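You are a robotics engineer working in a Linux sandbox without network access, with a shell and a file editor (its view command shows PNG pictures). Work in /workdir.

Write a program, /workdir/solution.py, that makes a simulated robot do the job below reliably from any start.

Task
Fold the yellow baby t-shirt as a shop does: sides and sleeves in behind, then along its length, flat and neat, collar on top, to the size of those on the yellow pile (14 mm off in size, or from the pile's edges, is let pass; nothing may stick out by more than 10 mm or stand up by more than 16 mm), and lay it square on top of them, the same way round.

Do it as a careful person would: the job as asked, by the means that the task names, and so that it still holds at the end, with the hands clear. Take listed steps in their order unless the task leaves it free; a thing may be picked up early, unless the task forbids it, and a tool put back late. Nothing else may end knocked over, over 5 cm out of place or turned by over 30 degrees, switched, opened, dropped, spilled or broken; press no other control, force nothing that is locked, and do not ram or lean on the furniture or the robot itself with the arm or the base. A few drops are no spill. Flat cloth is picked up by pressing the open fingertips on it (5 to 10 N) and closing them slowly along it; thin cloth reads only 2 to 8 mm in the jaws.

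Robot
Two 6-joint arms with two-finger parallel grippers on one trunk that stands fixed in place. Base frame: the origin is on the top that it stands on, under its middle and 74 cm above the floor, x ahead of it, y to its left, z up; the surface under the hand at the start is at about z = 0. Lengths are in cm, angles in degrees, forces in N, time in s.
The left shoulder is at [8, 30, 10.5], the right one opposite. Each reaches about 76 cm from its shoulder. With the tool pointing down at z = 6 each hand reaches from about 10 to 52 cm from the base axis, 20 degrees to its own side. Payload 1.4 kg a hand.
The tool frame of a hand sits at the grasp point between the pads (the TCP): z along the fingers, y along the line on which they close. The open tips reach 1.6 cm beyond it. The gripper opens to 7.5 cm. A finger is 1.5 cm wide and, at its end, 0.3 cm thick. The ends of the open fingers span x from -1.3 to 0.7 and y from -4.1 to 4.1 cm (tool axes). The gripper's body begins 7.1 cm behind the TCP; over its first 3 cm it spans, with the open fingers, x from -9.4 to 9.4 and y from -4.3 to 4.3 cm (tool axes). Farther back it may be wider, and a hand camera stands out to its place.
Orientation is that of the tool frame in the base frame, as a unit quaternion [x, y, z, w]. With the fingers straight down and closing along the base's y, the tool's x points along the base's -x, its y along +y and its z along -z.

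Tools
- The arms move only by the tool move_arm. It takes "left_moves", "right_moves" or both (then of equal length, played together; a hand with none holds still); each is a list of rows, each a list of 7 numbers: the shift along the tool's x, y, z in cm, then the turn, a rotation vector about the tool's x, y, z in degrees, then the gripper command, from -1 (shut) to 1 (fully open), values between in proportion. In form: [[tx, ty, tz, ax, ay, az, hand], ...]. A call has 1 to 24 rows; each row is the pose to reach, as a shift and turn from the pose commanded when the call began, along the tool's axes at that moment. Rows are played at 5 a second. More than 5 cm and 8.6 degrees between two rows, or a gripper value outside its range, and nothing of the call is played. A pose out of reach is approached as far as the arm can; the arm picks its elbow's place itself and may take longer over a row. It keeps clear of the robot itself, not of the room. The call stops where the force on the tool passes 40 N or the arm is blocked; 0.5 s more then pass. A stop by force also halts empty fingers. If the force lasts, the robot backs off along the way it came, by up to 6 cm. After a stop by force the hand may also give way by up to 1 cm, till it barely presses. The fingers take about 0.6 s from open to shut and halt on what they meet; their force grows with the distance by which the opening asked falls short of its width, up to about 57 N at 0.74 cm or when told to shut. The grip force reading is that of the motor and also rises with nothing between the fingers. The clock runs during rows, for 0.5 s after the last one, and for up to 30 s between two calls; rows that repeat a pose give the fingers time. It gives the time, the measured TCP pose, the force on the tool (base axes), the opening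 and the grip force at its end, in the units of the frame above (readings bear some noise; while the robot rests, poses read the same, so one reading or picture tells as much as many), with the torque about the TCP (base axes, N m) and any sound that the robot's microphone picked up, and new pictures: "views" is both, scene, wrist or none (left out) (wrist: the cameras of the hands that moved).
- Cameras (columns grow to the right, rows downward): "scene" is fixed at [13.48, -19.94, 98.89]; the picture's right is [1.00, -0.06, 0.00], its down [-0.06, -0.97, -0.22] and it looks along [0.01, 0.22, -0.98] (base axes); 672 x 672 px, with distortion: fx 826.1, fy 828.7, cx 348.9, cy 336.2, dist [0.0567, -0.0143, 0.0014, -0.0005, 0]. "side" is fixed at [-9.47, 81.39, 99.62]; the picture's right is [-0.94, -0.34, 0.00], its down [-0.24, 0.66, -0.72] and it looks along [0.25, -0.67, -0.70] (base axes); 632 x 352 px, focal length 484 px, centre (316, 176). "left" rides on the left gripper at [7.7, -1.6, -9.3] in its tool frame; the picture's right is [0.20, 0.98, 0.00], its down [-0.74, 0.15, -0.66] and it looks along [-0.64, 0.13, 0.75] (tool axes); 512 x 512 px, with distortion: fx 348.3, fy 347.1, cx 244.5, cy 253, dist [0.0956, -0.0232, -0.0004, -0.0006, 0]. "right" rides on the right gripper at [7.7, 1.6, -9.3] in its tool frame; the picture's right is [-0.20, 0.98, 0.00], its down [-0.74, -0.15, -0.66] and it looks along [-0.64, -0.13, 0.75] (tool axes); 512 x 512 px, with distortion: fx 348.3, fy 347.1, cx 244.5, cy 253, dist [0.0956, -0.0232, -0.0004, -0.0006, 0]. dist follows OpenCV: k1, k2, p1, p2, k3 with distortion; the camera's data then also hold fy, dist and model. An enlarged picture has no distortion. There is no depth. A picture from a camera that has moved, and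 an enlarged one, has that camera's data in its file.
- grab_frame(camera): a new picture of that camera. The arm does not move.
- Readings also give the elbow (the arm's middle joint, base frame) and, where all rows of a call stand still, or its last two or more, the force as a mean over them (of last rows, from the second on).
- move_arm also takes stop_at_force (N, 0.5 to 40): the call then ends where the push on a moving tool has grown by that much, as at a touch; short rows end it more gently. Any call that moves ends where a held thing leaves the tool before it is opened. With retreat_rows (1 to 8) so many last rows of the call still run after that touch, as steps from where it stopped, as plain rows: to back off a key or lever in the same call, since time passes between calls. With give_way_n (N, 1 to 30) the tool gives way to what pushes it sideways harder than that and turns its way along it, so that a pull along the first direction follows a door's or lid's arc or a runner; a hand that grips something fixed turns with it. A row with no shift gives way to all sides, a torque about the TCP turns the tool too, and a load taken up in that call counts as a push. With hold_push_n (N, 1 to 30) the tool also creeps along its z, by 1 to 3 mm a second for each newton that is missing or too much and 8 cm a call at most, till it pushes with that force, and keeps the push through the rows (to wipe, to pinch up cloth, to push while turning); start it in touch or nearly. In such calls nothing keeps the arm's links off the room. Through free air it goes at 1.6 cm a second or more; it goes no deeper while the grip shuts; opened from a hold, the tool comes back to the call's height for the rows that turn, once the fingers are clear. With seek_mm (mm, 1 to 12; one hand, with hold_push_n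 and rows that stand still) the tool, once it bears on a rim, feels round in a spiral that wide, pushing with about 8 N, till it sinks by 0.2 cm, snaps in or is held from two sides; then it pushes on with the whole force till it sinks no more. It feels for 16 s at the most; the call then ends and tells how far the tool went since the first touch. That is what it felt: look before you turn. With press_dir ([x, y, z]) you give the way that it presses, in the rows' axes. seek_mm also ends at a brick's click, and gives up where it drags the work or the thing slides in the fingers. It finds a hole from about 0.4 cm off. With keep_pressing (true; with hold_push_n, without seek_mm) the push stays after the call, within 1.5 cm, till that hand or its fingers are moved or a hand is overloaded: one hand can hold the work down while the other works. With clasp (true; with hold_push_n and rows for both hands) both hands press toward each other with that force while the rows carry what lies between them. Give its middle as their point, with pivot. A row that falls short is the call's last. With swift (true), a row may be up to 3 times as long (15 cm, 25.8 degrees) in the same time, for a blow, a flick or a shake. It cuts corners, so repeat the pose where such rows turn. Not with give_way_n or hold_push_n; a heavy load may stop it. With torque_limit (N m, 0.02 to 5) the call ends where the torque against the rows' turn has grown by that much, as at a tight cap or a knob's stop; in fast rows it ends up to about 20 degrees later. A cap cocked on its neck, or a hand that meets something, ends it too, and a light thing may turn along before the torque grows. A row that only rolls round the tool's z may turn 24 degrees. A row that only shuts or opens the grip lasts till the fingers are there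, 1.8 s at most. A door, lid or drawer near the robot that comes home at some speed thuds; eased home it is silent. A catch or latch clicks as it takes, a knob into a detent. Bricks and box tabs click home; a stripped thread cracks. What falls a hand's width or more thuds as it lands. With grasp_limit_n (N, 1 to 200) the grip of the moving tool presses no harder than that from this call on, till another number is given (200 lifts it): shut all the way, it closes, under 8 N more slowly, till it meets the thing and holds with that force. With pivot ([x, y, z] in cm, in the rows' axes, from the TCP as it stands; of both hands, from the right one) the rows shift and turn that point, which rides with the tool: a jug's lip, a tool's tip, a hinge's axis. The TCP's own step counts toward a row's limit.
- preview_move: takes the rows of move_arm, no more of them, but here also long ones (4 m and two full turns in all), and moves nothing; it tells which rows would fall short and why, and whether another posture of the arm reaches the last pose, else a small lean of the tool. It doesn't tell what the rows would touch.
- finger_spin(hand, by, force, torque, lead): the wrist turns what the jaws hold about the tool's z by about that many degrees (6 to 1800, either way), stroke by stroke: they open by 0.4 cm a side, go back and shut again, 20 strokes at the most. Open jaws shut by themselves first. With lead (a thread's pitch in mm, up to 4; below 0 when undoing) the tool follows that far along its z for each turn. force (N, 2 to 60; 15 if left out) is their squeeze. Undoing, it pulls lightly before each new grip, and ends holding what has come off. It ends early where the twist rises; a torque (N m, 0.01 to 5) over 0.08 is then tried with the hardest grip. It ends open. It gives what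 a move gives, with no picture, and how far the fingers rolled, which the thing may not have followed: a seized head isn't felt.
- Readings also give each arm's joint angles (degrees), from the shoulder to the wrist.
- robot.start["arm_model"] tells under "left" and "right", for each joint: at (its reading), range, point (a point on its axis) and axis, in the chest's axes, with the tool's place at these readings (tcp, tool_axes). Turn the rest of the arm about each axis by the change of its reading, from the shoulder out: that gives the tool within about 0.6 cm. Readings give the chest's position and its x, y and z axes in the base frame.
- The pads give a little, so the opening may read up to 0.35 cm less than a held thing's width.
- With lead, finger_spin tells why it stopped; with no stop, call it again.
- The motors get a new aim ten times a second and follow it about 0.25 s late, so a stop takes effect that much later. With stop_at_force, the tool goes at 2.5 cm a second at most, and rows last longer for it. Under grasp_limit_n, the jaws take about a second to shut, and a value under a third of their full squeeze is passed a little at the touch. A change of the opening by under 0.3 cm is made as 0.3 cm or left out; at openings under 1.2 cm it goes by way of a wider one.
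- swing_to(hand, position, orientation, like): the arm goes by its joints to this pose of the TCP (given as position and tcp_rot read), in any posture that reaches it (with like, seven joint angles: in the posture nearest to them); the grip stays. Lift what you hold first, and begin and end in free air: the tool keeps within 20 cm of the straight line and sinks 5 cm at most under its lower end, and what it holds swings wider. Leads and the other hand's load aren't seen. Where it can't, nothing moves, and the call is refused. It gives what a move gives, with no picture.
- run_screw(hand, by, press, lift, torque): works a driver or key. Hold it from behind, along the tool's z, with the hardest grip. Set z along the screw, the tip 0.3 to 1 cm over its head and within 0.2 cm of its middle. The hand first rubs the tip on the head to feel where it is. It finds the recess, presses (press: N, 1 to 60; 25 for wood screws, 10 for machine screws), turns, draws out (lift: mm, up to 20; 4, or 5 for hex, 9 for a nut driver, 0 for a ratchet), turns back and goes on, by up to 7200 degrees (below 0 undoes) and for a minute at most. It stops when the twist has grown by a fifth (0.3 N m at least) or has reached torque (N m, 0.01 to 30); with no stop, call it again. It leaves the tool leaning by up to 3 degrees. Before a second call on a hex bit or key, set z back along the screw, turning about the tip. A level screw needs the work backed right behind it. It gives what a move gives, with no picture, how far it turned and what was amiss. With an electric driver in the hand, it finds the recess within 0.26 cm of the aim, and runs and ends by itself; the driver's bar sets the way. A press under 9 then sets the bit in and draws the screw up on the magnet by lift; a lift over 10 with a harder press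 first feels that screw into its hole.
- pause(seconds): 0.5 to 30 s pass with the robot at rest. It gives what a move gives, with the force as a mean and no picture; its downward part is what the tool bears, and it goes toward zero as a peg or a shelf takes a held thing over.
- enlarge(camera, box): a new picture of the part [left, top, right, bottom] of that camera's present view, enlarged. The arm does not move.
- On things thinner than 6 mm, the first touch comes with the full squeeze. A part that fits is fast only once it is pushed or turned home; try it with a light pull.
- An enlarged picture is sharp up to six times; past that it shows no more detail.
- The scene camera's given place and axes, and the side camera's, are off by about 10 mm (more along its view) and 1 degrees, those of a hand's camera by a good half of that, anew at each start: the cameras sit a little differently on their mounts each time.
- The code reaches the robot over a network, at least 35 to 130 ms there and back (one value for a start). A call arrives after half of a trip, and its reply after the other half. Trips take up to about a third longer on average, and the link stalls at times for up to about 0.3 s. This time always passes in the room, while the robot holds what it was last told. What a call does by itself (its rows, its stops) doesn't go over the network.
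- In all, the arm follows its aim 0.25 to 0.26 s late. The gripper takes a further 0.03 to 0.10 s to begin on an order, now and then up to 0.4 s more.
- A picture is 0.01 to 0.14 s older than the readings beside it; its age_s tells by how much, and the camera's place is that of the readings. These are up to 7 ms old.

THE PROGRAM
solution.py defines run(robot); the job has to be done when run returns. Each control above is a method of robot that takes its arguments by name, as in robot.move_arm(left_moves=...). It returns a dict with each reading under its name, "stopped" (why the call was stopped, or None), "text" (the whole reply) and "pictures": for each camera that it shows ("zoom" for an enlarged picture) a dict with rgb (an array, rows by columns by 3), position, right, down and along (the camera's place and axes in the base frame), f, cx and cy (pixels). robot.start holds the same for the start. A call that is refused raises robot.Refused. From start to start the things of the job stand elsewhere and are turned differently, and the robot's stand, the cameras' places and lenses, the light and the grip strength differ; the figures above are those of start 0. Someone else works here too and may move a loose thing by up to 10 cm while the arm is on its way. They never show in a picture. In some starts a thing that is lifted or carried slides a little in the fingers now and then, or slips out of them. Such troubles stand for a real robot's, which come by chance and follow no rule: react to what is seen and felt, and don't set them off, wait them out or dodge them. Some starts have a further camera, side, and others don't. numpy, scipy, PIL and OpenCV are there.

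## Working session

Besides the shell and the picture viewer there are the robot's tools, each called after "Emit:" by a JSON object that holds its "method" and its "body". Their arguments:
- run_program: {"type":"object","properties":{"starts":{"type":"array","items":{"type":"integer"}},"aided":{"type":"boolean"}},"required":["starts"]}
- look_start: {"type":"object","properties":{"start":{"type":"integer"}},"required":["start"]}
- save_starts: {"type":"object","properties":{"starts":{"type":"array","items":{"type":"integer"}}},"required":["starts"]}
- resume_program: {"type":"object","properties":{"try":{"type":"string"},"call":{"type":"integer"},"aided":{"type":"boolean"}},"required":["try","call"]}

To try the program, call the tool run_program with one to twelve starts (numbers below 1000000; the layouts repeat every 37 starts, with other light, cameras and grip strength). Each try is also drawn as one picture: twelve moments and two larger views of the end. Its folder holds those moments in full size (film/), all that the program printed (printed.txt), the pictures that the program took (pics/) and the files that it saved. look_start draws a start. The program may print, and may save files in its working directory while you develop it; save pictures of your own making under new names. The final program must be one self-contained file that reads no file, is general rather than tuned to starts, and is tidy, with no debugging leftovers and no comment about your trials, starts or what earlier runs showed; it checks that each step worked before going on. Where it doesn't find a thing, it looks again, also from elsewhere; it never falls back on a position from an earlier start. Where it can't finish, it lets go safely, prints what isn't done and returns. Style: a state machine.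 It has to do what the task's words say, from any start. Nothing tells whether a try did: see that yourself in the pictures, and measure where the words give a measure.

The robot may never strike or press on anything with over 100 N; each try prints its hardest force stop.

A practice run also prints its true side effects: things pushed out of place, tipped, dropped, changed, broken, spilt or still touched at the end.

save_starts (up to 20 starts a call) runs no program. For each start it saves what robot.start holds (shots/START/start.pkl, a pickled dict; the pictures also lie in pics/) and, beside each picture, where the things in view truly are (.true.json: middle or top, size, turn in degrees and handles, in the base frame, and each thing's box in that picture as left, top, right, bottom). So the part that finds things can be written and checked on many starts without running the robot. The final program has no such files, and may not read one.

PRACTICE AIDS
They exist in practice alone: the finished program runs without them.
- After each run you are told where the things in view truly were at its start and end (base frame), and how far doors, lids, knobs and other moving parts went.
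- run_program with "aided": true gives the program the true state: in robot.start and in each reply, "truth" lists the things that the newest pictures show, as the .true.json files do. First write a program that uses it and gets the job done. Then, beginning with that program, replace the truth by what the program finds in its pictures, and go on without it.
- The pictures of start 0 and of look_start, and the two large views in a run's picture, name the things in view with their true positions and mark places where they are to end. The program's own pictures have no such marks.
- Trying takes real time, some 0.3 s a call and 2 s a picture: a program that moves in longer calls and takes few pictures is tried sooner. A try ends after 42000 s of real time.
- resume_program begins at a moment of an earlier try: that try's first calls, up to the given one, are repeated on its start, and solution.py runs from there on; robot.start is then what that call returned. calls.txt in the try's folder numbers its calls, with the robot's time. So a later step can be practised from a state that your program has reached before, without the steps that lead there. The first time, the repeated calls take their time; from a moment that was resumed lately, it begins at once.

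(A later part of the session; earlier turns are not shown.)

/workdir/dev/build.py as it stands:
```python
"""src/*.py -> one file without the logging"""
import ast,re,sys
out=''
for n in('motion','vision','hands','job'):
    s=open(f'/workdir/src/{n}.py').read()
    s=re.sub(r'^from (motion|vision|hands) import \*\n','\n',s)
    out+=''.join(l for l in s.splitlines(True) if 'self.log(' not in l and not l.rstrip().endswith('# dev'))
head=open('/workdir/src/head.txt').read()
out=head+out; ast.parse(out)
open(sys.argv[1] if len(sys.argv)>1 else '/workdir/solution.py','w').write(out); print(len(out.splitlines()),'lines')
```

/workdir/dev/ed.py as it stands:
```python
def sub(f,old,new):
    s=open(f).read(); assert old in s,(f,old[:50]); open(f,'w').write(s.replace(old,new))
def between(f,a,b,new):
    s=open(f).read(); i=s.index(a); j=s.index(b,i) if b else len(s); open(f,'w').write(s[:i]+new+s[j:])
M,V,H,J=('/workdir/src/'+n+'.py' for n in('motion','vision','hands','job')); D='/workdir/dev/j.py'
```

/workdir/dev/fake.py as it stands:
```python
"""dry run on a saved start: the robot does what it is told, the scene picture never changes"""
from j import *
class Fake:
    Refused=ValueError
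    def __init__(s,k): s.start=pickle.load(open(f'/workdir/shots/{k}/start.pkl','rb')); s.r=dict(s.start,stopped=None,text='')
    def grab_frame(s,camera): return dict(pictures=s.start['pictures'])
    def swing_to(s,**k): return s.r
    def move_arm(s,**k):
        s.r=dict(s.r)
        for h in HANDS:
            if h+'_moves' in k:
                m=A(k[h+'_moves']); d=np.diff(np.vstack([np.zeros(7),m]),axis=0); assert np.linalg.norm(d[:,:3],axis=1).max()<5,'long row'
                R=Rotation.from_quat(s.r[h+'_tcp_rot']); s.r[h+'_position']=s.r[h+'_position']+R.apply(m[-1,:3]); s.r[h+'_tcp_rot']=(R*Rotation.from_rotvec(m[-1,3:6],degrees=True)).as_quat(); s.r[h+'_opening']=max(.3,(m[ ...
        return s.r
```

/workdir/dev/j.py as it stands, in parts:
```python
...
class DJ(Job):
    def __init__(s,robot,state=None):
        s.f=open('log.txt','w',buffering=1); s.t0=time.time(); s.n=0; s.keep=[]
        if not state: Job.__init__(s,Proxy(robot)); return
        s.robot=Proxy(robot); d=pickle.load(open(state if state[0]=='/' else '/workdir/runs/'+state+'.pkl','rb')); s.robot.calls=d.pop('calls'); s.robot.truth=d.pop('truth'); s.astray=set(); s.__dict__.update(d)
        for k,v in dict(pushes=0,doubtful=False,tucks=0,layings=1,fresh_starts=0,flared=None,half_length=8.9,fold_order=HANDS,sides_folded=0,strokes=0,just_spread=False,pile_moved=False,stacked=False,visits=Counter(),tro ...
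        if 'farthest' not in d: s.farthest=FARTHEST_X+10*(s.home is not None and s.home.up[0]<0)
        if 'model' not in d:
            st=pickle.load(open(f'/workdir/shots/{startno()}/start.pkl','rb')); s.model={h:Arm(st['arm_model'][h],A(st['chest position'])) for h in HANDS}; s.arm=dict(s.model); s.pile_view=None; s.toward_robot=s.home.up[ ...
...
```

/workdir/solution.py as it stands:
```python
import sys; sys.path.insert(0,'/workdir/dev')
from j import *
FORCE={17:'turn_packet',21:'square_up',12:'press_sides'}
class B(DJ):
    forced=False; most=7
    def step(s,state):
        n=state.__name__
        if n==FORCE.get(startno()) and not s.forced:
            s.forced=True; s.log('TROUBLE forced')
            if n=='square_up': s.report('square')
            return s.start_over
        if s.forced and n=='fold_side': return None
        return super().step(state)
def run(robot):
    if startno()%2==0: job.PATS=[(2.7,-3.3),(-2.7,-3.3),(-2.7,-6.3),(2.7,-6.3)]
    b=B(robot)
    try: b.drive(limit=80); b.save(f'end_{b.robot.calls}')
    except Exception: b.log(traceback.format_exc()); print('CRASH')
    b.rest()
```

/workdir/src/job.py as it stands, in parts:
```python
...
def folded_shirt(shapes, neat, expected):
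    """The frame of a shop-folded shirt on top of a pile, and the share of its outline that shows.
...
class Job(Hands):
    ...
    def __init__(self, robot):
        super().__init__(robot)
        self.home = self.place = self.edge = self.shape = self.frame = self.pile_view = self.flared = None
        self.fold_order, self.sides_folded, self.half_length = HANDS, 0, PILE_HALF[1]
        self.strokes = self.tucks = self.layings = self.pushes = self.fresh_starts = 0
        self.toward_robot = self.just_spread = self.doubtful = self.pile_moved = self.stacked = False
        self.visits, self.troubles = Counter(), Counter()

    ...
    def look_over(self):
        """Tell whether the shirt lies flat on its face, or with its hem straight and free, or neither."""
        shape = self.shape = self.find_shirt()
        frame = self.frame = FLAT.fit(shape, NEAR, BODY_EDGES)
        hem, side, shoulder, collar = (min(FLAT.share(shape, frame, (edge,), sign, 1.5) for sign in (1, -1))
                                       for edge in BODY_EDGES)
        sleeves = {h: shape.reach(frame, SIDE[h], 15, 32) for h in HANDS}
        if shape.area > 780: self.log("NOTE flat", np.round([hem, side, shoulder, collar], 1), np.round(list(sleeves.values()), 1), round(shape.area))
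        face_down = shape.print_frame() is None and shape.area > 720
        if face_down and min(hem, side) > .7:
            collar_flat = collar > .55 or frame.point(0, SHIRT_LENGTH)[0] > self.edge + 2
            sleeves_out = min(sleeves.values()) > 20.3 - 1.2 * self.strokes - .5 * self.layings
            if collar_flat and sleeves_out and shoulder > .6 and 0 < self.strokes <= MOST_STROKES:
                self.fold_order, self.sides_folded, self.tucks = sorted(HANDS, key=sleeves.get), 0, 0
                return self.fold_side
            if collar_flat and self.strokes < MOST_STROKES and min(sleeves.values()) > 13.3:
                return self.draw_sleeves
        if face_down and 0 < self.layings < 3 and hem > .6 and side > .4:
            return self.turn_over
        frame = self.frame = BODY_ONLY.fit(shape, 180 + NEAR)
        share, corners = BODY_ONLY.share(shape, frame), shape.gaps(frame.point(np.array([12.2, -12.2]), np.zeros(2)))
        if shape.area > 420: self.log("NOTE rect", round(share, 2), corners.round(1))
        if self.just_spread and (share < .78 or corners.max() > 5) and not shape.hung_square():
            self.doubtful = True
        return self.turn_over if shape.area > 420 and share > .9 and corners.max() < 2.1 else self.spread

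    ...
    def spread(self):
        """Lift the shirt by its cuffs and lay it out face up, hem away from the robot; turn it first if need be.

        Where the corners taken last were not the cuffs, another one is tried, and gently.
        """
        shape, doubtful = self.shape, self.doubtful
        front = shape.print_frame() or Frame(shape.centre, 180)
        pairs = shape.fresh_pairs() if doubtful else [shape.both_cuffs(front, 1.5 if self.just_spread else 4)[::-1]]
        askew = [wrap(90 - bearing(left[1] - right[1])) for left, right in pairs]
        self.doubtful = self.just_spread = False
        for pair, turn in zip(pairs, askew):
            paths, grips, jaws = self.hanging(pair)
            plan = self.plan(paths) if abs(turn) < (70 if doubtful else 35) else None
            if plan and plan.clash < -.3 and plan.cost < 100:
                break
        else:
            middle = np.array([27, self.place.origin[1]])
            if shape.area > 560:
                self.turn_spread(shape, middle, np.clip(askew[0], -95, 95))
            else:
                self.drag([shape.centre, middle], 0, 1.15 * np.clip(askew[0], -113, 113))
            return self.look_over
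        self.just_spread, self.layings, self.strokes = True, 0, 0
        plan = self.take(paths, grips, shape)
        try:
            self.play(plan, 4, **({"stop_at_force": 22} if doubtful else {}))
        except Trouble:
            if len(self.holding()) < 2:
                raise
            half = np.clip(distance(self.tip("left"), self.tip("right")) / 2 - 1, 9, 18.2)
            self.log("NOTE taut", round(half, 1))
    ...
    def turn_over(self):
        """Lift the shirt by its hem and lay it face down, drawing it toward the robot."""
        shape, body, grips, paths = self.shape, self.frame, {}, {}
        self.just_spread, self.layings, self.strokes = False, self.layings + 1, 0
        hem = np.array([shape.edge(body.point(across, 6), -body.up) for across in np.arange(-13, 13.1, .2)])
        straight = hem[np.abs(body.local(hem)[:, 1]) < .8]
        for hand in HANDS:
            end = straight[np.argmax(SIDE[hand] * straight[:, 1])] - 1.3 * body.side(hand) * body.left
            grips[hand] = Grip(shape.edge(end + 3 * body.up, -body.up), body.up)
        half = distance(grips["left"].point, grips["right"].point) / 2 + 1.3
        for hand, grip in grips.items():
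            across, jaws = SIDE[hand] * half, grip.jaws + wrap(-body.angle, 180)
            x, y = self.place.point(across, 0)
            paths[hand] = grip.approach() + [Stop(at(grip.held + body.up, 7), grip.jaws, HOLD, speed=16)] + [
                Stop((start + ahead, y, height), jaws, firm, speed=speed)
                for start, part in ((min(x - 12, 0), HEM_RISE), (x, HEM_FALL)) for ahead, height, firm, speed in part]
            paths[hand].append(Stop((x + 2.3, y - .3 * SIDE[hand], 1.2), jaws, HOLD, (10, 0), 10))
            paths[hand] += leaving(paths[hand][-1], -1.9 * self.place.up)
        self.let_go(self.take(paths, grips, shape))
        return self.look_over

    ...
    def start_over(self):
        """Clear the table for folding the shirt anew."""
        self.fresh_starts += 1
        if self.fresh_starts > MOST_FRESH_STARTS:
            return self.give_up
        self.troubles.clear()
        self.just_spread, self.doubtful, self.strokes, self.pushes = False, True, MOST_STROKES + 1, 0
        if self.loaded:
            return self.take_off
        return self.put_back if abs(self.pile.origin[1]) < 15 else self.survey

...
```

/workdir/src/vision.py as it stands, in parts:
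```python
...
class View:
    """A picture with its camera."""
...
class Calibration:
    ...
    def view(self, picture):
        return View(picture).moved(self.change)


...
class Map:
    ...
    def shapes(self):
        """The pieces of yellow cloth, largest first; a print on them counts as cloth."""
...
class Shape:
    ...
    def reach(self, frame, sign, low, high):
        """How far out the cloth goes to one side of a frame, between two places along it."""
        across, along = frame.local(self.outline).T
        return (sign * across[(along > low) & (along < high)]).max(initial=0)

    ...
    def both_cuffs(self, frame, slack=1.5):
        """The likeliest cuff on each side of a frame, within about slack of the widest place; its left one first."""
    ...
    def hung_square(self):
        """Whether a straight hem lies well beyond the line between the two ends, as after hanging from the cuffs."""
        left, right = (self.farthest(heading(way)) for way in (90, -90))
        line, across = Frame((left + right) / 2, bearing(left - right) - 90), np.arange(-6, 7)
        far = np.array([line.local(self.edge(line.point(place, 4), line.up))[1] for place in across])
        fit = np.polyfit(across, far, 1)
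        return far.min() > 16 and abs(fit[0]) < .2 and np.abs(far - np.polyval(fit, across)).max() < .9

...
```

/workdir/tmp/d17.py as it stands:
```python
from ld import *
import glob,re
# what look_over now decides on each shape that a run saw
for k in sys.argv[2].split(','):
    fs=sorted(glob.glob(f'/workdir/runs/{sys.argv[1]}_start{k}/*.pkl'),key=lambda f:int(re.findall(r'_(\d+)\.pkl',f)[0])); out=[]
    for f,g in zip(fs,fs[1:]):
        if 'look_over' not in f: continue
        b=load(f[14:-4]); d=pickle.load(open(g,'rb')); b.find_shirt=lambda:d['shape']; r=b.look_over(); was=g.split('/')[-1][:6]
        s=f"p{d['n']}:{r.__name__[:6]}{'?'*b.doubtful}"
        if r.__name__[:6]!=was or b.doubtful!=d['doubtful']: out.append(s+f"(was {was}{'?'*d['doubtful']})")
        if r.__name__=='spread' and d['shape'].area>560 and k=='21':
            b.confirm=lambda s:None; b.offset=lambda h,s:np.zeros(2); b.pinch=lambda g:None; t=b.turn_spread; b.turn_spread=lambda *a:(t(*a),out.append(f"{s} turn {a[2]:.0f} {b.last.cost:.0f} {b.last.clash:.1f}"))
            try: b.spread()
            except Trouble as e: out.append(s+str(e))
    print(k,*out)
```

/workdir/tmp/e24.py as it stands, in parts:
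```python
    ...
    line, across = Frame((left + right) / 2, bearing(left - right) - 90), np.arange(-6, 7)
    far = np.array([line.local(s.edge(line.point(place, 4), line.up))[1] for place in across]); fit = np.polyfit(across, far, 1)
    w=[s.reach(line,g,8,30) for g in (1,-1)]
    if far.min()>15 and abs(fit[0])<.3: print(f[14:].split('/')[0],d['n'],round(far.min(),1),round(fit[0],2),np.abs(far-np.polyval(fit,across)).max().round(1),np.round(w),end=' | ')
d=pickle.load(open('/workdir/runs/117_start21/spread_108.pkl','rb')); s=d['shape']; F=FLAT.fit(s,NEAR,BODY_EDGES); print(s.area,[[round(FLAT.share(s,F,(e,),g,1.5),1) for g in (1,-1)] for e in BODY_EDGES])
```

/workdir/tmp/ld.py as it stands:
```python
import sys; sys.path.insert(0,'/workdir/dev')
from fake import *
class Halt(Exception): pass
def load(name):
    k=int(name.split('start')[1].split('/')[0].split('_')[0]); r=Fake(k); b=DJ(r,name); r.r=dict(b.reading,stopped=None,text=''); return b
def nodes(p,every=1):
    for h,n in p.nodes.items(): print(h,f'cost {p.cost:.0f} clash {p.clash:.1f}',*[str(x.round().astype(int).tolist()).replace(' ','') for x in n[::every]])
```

```bash
cd /workdir && cat > tmp/ed5.py <<'E'
import sys; sys.path.insert(0,'/workdir/dev')
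from ed import *
sub(V,'''        fit = np.polyfit(across, far, 1)
        return far.min() > 16 and abs(fit[0]) < .2 and np.abs(far - np.polyval(fit, across)).max() < .9
''','''        return far.min() > 16 and np.ptp(far) < 2.4 and self.reach(line, 1, 8, 30) + self.reach(line, -1, 8, 30) < 26.5
''')
sub(J," and hem > .6 and side > .4:"," and hem > .7:")
sub(J,"        if self.just_spread and (share < .78 or corners.max() > 5) and not shape.hung_square():\n",
      "        if self.hangs > 2 or self.hangs and (share < .78 or corners.max() > 5) and not shape.hung_square():\n")
sub(J,"shape.both_cuffs(front, 1.5 if self.just_spread else 4)","shape.both_cuffs(front, 1.5 if self.hangs or shape.area > 700 else 4)")
sub(J,'''        self.doubtful = self.just_spread = False
''','''        hangs, self.hangs, self.doubtful = 0 if doubtful else self.hangs, 0, False
''')
sub(J,"self.just_spread, self.layings, self.strokes = True, 0, 0","self.hangs, self.layings, self.strokes = hangs + 1, 0, 0")
sub(J,"self.just_spread, self.layings, self.strokes = False, self.layings + 1, 0","self.hangs, self.layings, self.strokes, self.doubtful = 0, self.layings + 1, 0, False")
sub(J,"self.just_spread, self.doubtful, self.strokes, self.pushes = False, True, MOST_STROKES + 1, 0","self.hangs, self.layings, self.strokes, self.pushes, self.doubtful = 0, 0, MOST_STROKES + 1, 0, True")
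sub(J,"self.toward_robot = self.just_spread = self.doubtful","self.toward_robot = self.doubtful")
sub(J,"self.strokes = self.tucks = self.layings =","self.hangs = self.layings = self.strokes = self.tucks =")
sub(D,"dict(pushes=0,","dict(hangs=int(d.get('just_spread',0)),pushes=0,")
E
python3 tmp/ed5.py; grep -n just_spread src/*.py; cd tmp/dry && export PYTHONPATH=$PYTHONPATH:/workdir/tmp; python3 ../d17.py 117 21 > o1.txt & python3 ../d17.py 117 1,4,6,12,16,17,36; wait; cat o1.txt
cat > ../e25.py <<'E'
from ld import *
import json
from PIL import Image
b=load('117_start16/fetch_pile_168')
for n in ('265_right','266_right','161_scene','162_scene'):
    j=json.load(open(f'/workdir/runs/117_start16/pics/{n}.json')); j['rgb']=np.array(Image.open(f'/workdir/runs/117_start16/pics/{n}.png').convert('RGB'))
    v=b.calibration.view(j) if 'scene' in n else View(j); S=Map([v],5.6).shapes(); f,s=folded_shirt(S,True,b.pile); print(n,v.position.round(),[round(x.area) for x in S],f and (f.origin.round(1),round(f.angle)),s)
E
python3 ../e25.py; ls /workdir/runs/117_start16/pics | grep -E "right.png|left.png" | head -30 | tr '\n' ' '
```

```text
1
4 p3:spread(was spread?)
6 p8:spread(was spread?)
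12 p12:fold_s(was spread)
16
17 p18:fold_s(was spread) p56:fold_s(was draw_s)
36 p3:spread(was spread?) p11:fold_s(was draw_s)
21 p3:spread(was spread?) p6:turn_o(was spread) p7:turn_o(was spread) p9:spread? turn -37 26 -0.9 p16:spread(was spread?) p19:spread turn -95 13 -1.4 p20:spread turn -95 11 -1.3 p27:spread turn -95 13 -1.5 p28:spread turn -80 11 -1.0 p36:spread turn 95 13 -1.4 p37:spread turn 89 26 -0.9 p38:spread turn 37 11 -1.2 p42:turn_o(was end_42)
265_right [33. -1. 35.] [450] (array([36.4, -1. ]), -12) 0.1
266_right [30. -1. 34.] [443] (array([36.5, -1.2]), -12) 0.1
161_scene [ 33. -16.  97.] [254, 226] (array([ 23.7, -35. ]), 30) 0.9428571428571428
162_scene [ 33. -16.  97.] [253, 226] (array([ 23.7, -35. ]), 30) 0.9571428571428572
000_left.png 000_right.png 075_left.png 075_right.png 089_left.png 089_right.png 112_left.png 122_left.png 132_right.png 180_right.png 181_right.png 182_right.png 183_left.png 184_right.png 185_left.png 186_right.png 191_right.png 192_right.png 193_right.png 194_left.png 195_right.png 196_left.png 197_right.png 202_right.png 203_right.png 204_right.png 205_left.png 206_right.png 207_left.png 208_right.png 
```

```bash
cd /workdir && ls && cat tmp/stub.py && cat dev/j.py && wc src/* && cat dev/build.py
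```

```text
dev
log.txt
pics
runs
shots
solution.py
src
start0
tmp
import sys; sys.path.insert(0,'/workdir/dev')
from j import *
def run(robot):
    b=DJ(robot)
    try: b.drive(limit=64); b.save(f'end_{b.robot.calls}')
    except Exception: b.log(traceback.format_exc()); print('CRASH')
    b.rest()
"""dev harness round src/job.py"""
import sys,os,time,pickle,traceback; sys.path[:0]=['/workdir/src','/workdir/dev']
from job import *
import job,hands,vision
from h import variant,startno,Proxy,A
class DJ(Job):
    def __init__(s,robot,state=None):
        s.f=open('log.txt','w',buffering=1); s.t0=time.time(); s.n=0; s.keep=[]
        if not state: Job.__init__(s,Proxy(robot)); return
        s.robot=Proxy(robot); d=pickle.load(open(state if state[0]=='/' else '/workdir/runs/'+state+'.pkl','rb')); s.robot.calls=d.pop('calls'); s.robot.truth=d.pop('truth'); s.astray=set(); s.__dict__.update(d)
        for k,v in dict(hangs=int(d.get('just_spread',0)),pushes=0,doubtful=False,tucks=0,layings=1,fresh_starts=0,flared=None,half_length=8.9,fold_order=HANDS,sides_folded=0,strokes=0,just_spread=False,pile_moved=False,stacked=False,visits=Counter(),troubles=Counter(),top=None).items(): s.__dict__.setdefault(k,v)
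        if 'farthest' not in d: s.farthest=FARTHEST_X+10*(s.home is not None and s.home.up[0]<0)
        if 'model' not in d:
            st=pickle.load(open(f'/workdir/shots/{startno()}/start.pkl','rb')); s.model={h:Arm(st['arm_model'][h],A(st['chest position'])) for h in HANDS}; s.arm=dict(s.model); s.pile_view=None; s.toward_robot=s.home.up[0]<0
    def log(s,*a): print(*a,file=s.f)
    def save(s,name):
        d={k:v for k,v in s.__dict__.items() if k not in('f','robot','t0','keep','watch')}; d['reading']={k:v for k,v in s.reading.items() if k!='pictures'}
        pickle.dump(dict(d,calls=s.robot.calls,truth=s.robot.truth),open(name+'.pkl','wb'))
    def plan(s,paths):
        t=time.process_time(); p=super().plan(paths); s.last=p; return p
    def play(s,plan,*a,**k):
        if plan.done==0: s.log(f'  plan cost={plan.cost:.0f} clash={plan.clash:.1f}')
        super().play(plan,*a,**k)
    def send(s,nodes,**k):
        try: super().send(nodes,**k)
        finally:
            s.log(f"  #{s.robot.calls} t={s.reading['time_s']:.0f} w={time.time()-s.t0:.0f}",*[f"|{h[0]} {s.tip(h).round(1)} d={(s.tip(h)-s.aim[h][:3]).round(1)} {s.aim[h][3:].round()} o={s.opening(h)} f={s.reading[h+'_force'][2]}" for h in nodes])
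    def rejoined(s,nodes): s.log('DETOUR',[l[:150] for l in s.reading['text'].split('\n') if 'reach' in l]); return super().rejoined(nodes)
    def pinch(s,grips):
        c=s.robot.calls
        try: super().pinch(grips)
        finally: s.log('PINCH calls',s.robot.calls-c,*[(h[0],s.opening(h)) for h in grips])
    def offset(s,h,shape):
        o=super().offset(h,shape); s.log('OFFSET',h,o.round(2)); return o*getattr(s,'trust',1)
    def things(s): t=s.robot.truth; return [] if not t else t['things'] if isinstance(t,dict) else t
    top=None
    def find_pile(s):
        super().find_pile(); P=[x for x in s.things() if x['name'].startswith('folded')]; s.top=next((Frame(x['centre'][:2],x['yaw']+90) for x in P if x['centre'][2]>4),None); s.log('PILE',s.pile.origin.round(1),round(s.pile.angle%360),*[(x['centre'],x['yaw']+90) for x in P if x['centre'][2]>4])
    def find_shirt(s,*a,**k):
        sh=super().find_shirt(*a,**k); s.n+=1; v=sh.map.view; c=s.place.point(0,17) if s.place else sh.centre; s.picture(f'p{s.n:02d}',v,Frame(*((c,0) if sh.area>400 or s.shape is None or sh.map.height<1 else (sh.centre,0))),26 if sh.map.height<1 else 15,sh.map.height,sh)
        x=[x for x in s.things() if x['name'].startswith('yellow baby')]; s.log('SHIRT',s.n,round(sh.area),*[f"top={t['top_z']} z={t['centre'][2]} open={t['lies_open']}" for t in x]); return sh
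    def picture(s,name,v,F,half,z,sh=None,n=420):
        U,L=np.meshgrid(np.linspace(half,-half,n),np.linspace(half,-half,n),indexing='ij'); im=cv2.remap(v.rgb,v.pixels(np.dstack([F.point(L,U),np.full(U.shape,z)])).astype(np.float32),None,cv2.INTER_CUBIC)
        if sh is not None:
            for l in ((half-F.local(sh.outline[::4]))*n/2/half).astype(int): cv2.circle(im,tuple(int(x) for x in l),0,(255,0,0),-1)
        cv2.imwrite(name+'.jpg',im[...,::-1])
    def report(s,name):
        s.park(); s.n+=1; s.picture(f'p{s.n:02d}',s.scene(),Frame(s.pile.origin,0),15,7.6)
        T=s.things(); x=[x for x in T if x['name'].startswith('yellow baby')]; P=[p for p in T if p['name'].startswith('folded') and p['centre'][2]>4]
        F=Frame(P[0]['centre'][:2],P[0]['yaw']+90) if P else s.top or s.pile
        if x: s.log('NOTE',name,'top',x[0]['top_z'],'mid',F.local(x[0]['centre'][:2]).round(1),'neck',F.local(x[0]['neck'][:2]).round(1),'c',*[str(F.local(c[:2]).round(1).tolist()).replace(' ','') for c in x[0]['corners']],'P' if P else 'p',F.local(s.pile.origin).round(1),round(wrap(s.pile.angle-F.angle)),*[str(F.local(p['centre'][:2]).round(1).tolist()).replace(' ','') for p in T if name=='end' and p['name'].startswith('folded') and p['centre'][2]<4])
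    def finish(s): s.loaded and s.report('end'); return super().finish()
    def smooth(s): s.report('laid'); return super().smooth()
    def square_up(s): s.report('square'); return super().square_up()
    def overlook(s,p):
        v=super().overlook(p); s.n+=1; cv2.imwrite(f'p{s.n:02d}.jpg',v.rgb[...,::-1]); s.log('OVER',np.round(p),v.position.round(1)); return v
    def recal(s): s.park(); s.calibration=Calibration(s.robot.grab_frame(camera='scene')['pictures']['scene'])
    def side(s,name,c,half=25):
        try: v=View(s.robot.grab_frame(camera='side')['pictures']['side'])
        except Exception: return
        m=v.pixels(A(c,float)); r=min(170,half*v.lens[0,0]/distance(c,v.position)); m=np.clip(m,r,A(v.rgb.shape[1::-1])-r)
        cv2.imwrite(name+'.jpg',cv2.resize(s.robot.enlarge(camera='side',box=[int(x) for x in(*(m-r),*(m+r))])['pictures']['zoom']['rgb'],(500,500))[...,::-1])
    def drive(s,first='learn_arms',until=None,limit=30):
        state=getattr(s,first)
        for k in range(limit):
            name=s.name=state.__name__; s.log('STATE',name,'call',s.robot.calls); s.save(f'{name}_{s.robot.calls}')
            if name==until or (until and name in until.split()) or sum(s.troubles.values())>s.most: break
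            state=s.step(state)
            if state is None: break
    watch={}; name=""; most=5
    def snap(s,hands,half=16):
        c=np.mean([s.tip(h) for h in hands],0); s.n+=1
        if len(hands)==1:
            h=next(iter(hands)); cv2.imwrite(f'p{s.n:02d}.jpg',s.robot.grab_frame(camera=h)['pictures'][h]['rgb'][...,::-1]); s.n+=1
        s.side(f'p{s.n:02d}',[c[0],c[1],max(c[2]-6,2)],half)
    def let_go(s,plan,opening=2):
        W=s.watch.get(s.name,())
        for i in W:
            if 0<=i<len(plan.marks)-3: s.play(plan,i); s.snap(plan.nodes)
        s.play(plan,-3)
        if -3 in W: s.snap(plan.nodes)
        s.shift({h:(0,0,0) for h in plan.nodes},opening=opening)
        if -2 in W: s.snap(plan.nodes)
        s.play(plan)
        if -1 in W: s.snap(plan.nodes)
    def rest(s):
        try: s.go({h:[Stop((40,30*SIDE[h],16),90,HOLD,(0,0))] for h in HANDS})
        except Trouble: pass
      0       0       0 src/__pycache__
    369    2677   20936 src/hands.py
      6      88     435 src/head.txt
    608    3839   33269 src/job.py
    478    2870   24711 src/motion.py
    465    2905   24571 src/vision.py
   1926   12379  103922 totalwc: src/__pycache__: Is a directory
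```

```bash
cd /workdir && cat dev/build.py; cat src/head.txt; cp -r src tmp/src_118; sed 's/limit=64/limit=70/' tmp/stub.py > solution.py; cat solution.py
```

```text
"""src/*.py -> one file without the logging"""
import ast,re,sys
out=''
for n in('motion','vision','hands','job'):
    s=open(f'/workdir/src/{n}.py').read()
    s=re.sub(r'^from (motion|vision|hands) import \*\n','\n',s)
    out+=''.join(l for l in s.splitlines(True) if 'self.log(' not in l and not l.rstrip().endswith('# dev'))
head=open('/workdir/src/head.txt').read()
out=head+out; ast.parse(out)
open(sys.argv[1] if len(sys.argv)>1 else '/workdir/solution.py','w').write(out); print(len(out.splitlines()),'lines')
"""Fold the yellow baby t-shirt as a shop does and lay it square on the yellow pile.

The job is a state machine (class Job): learn the arms' errors, spread the shirt by its cuffs, turn it onto its face,
fold the sides in and the hem up, slide the pile next to it, turn it over onto the pile, smooth it, and push the pile
back to its place. Every step is checked in a picture before the next. Lengths are in cm, angles in degrees.
"""
import sys; sys.path.insert(0,'/workdir/dev')
from j import *
def run(robot):
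    b=DJ(robot)
    try: b.drive(limit=70); b.save(f'end_{b.robot.calls}')
    except Exception: b.log(traceback.format_exc()); print('CRASH')
    b.rest()
```

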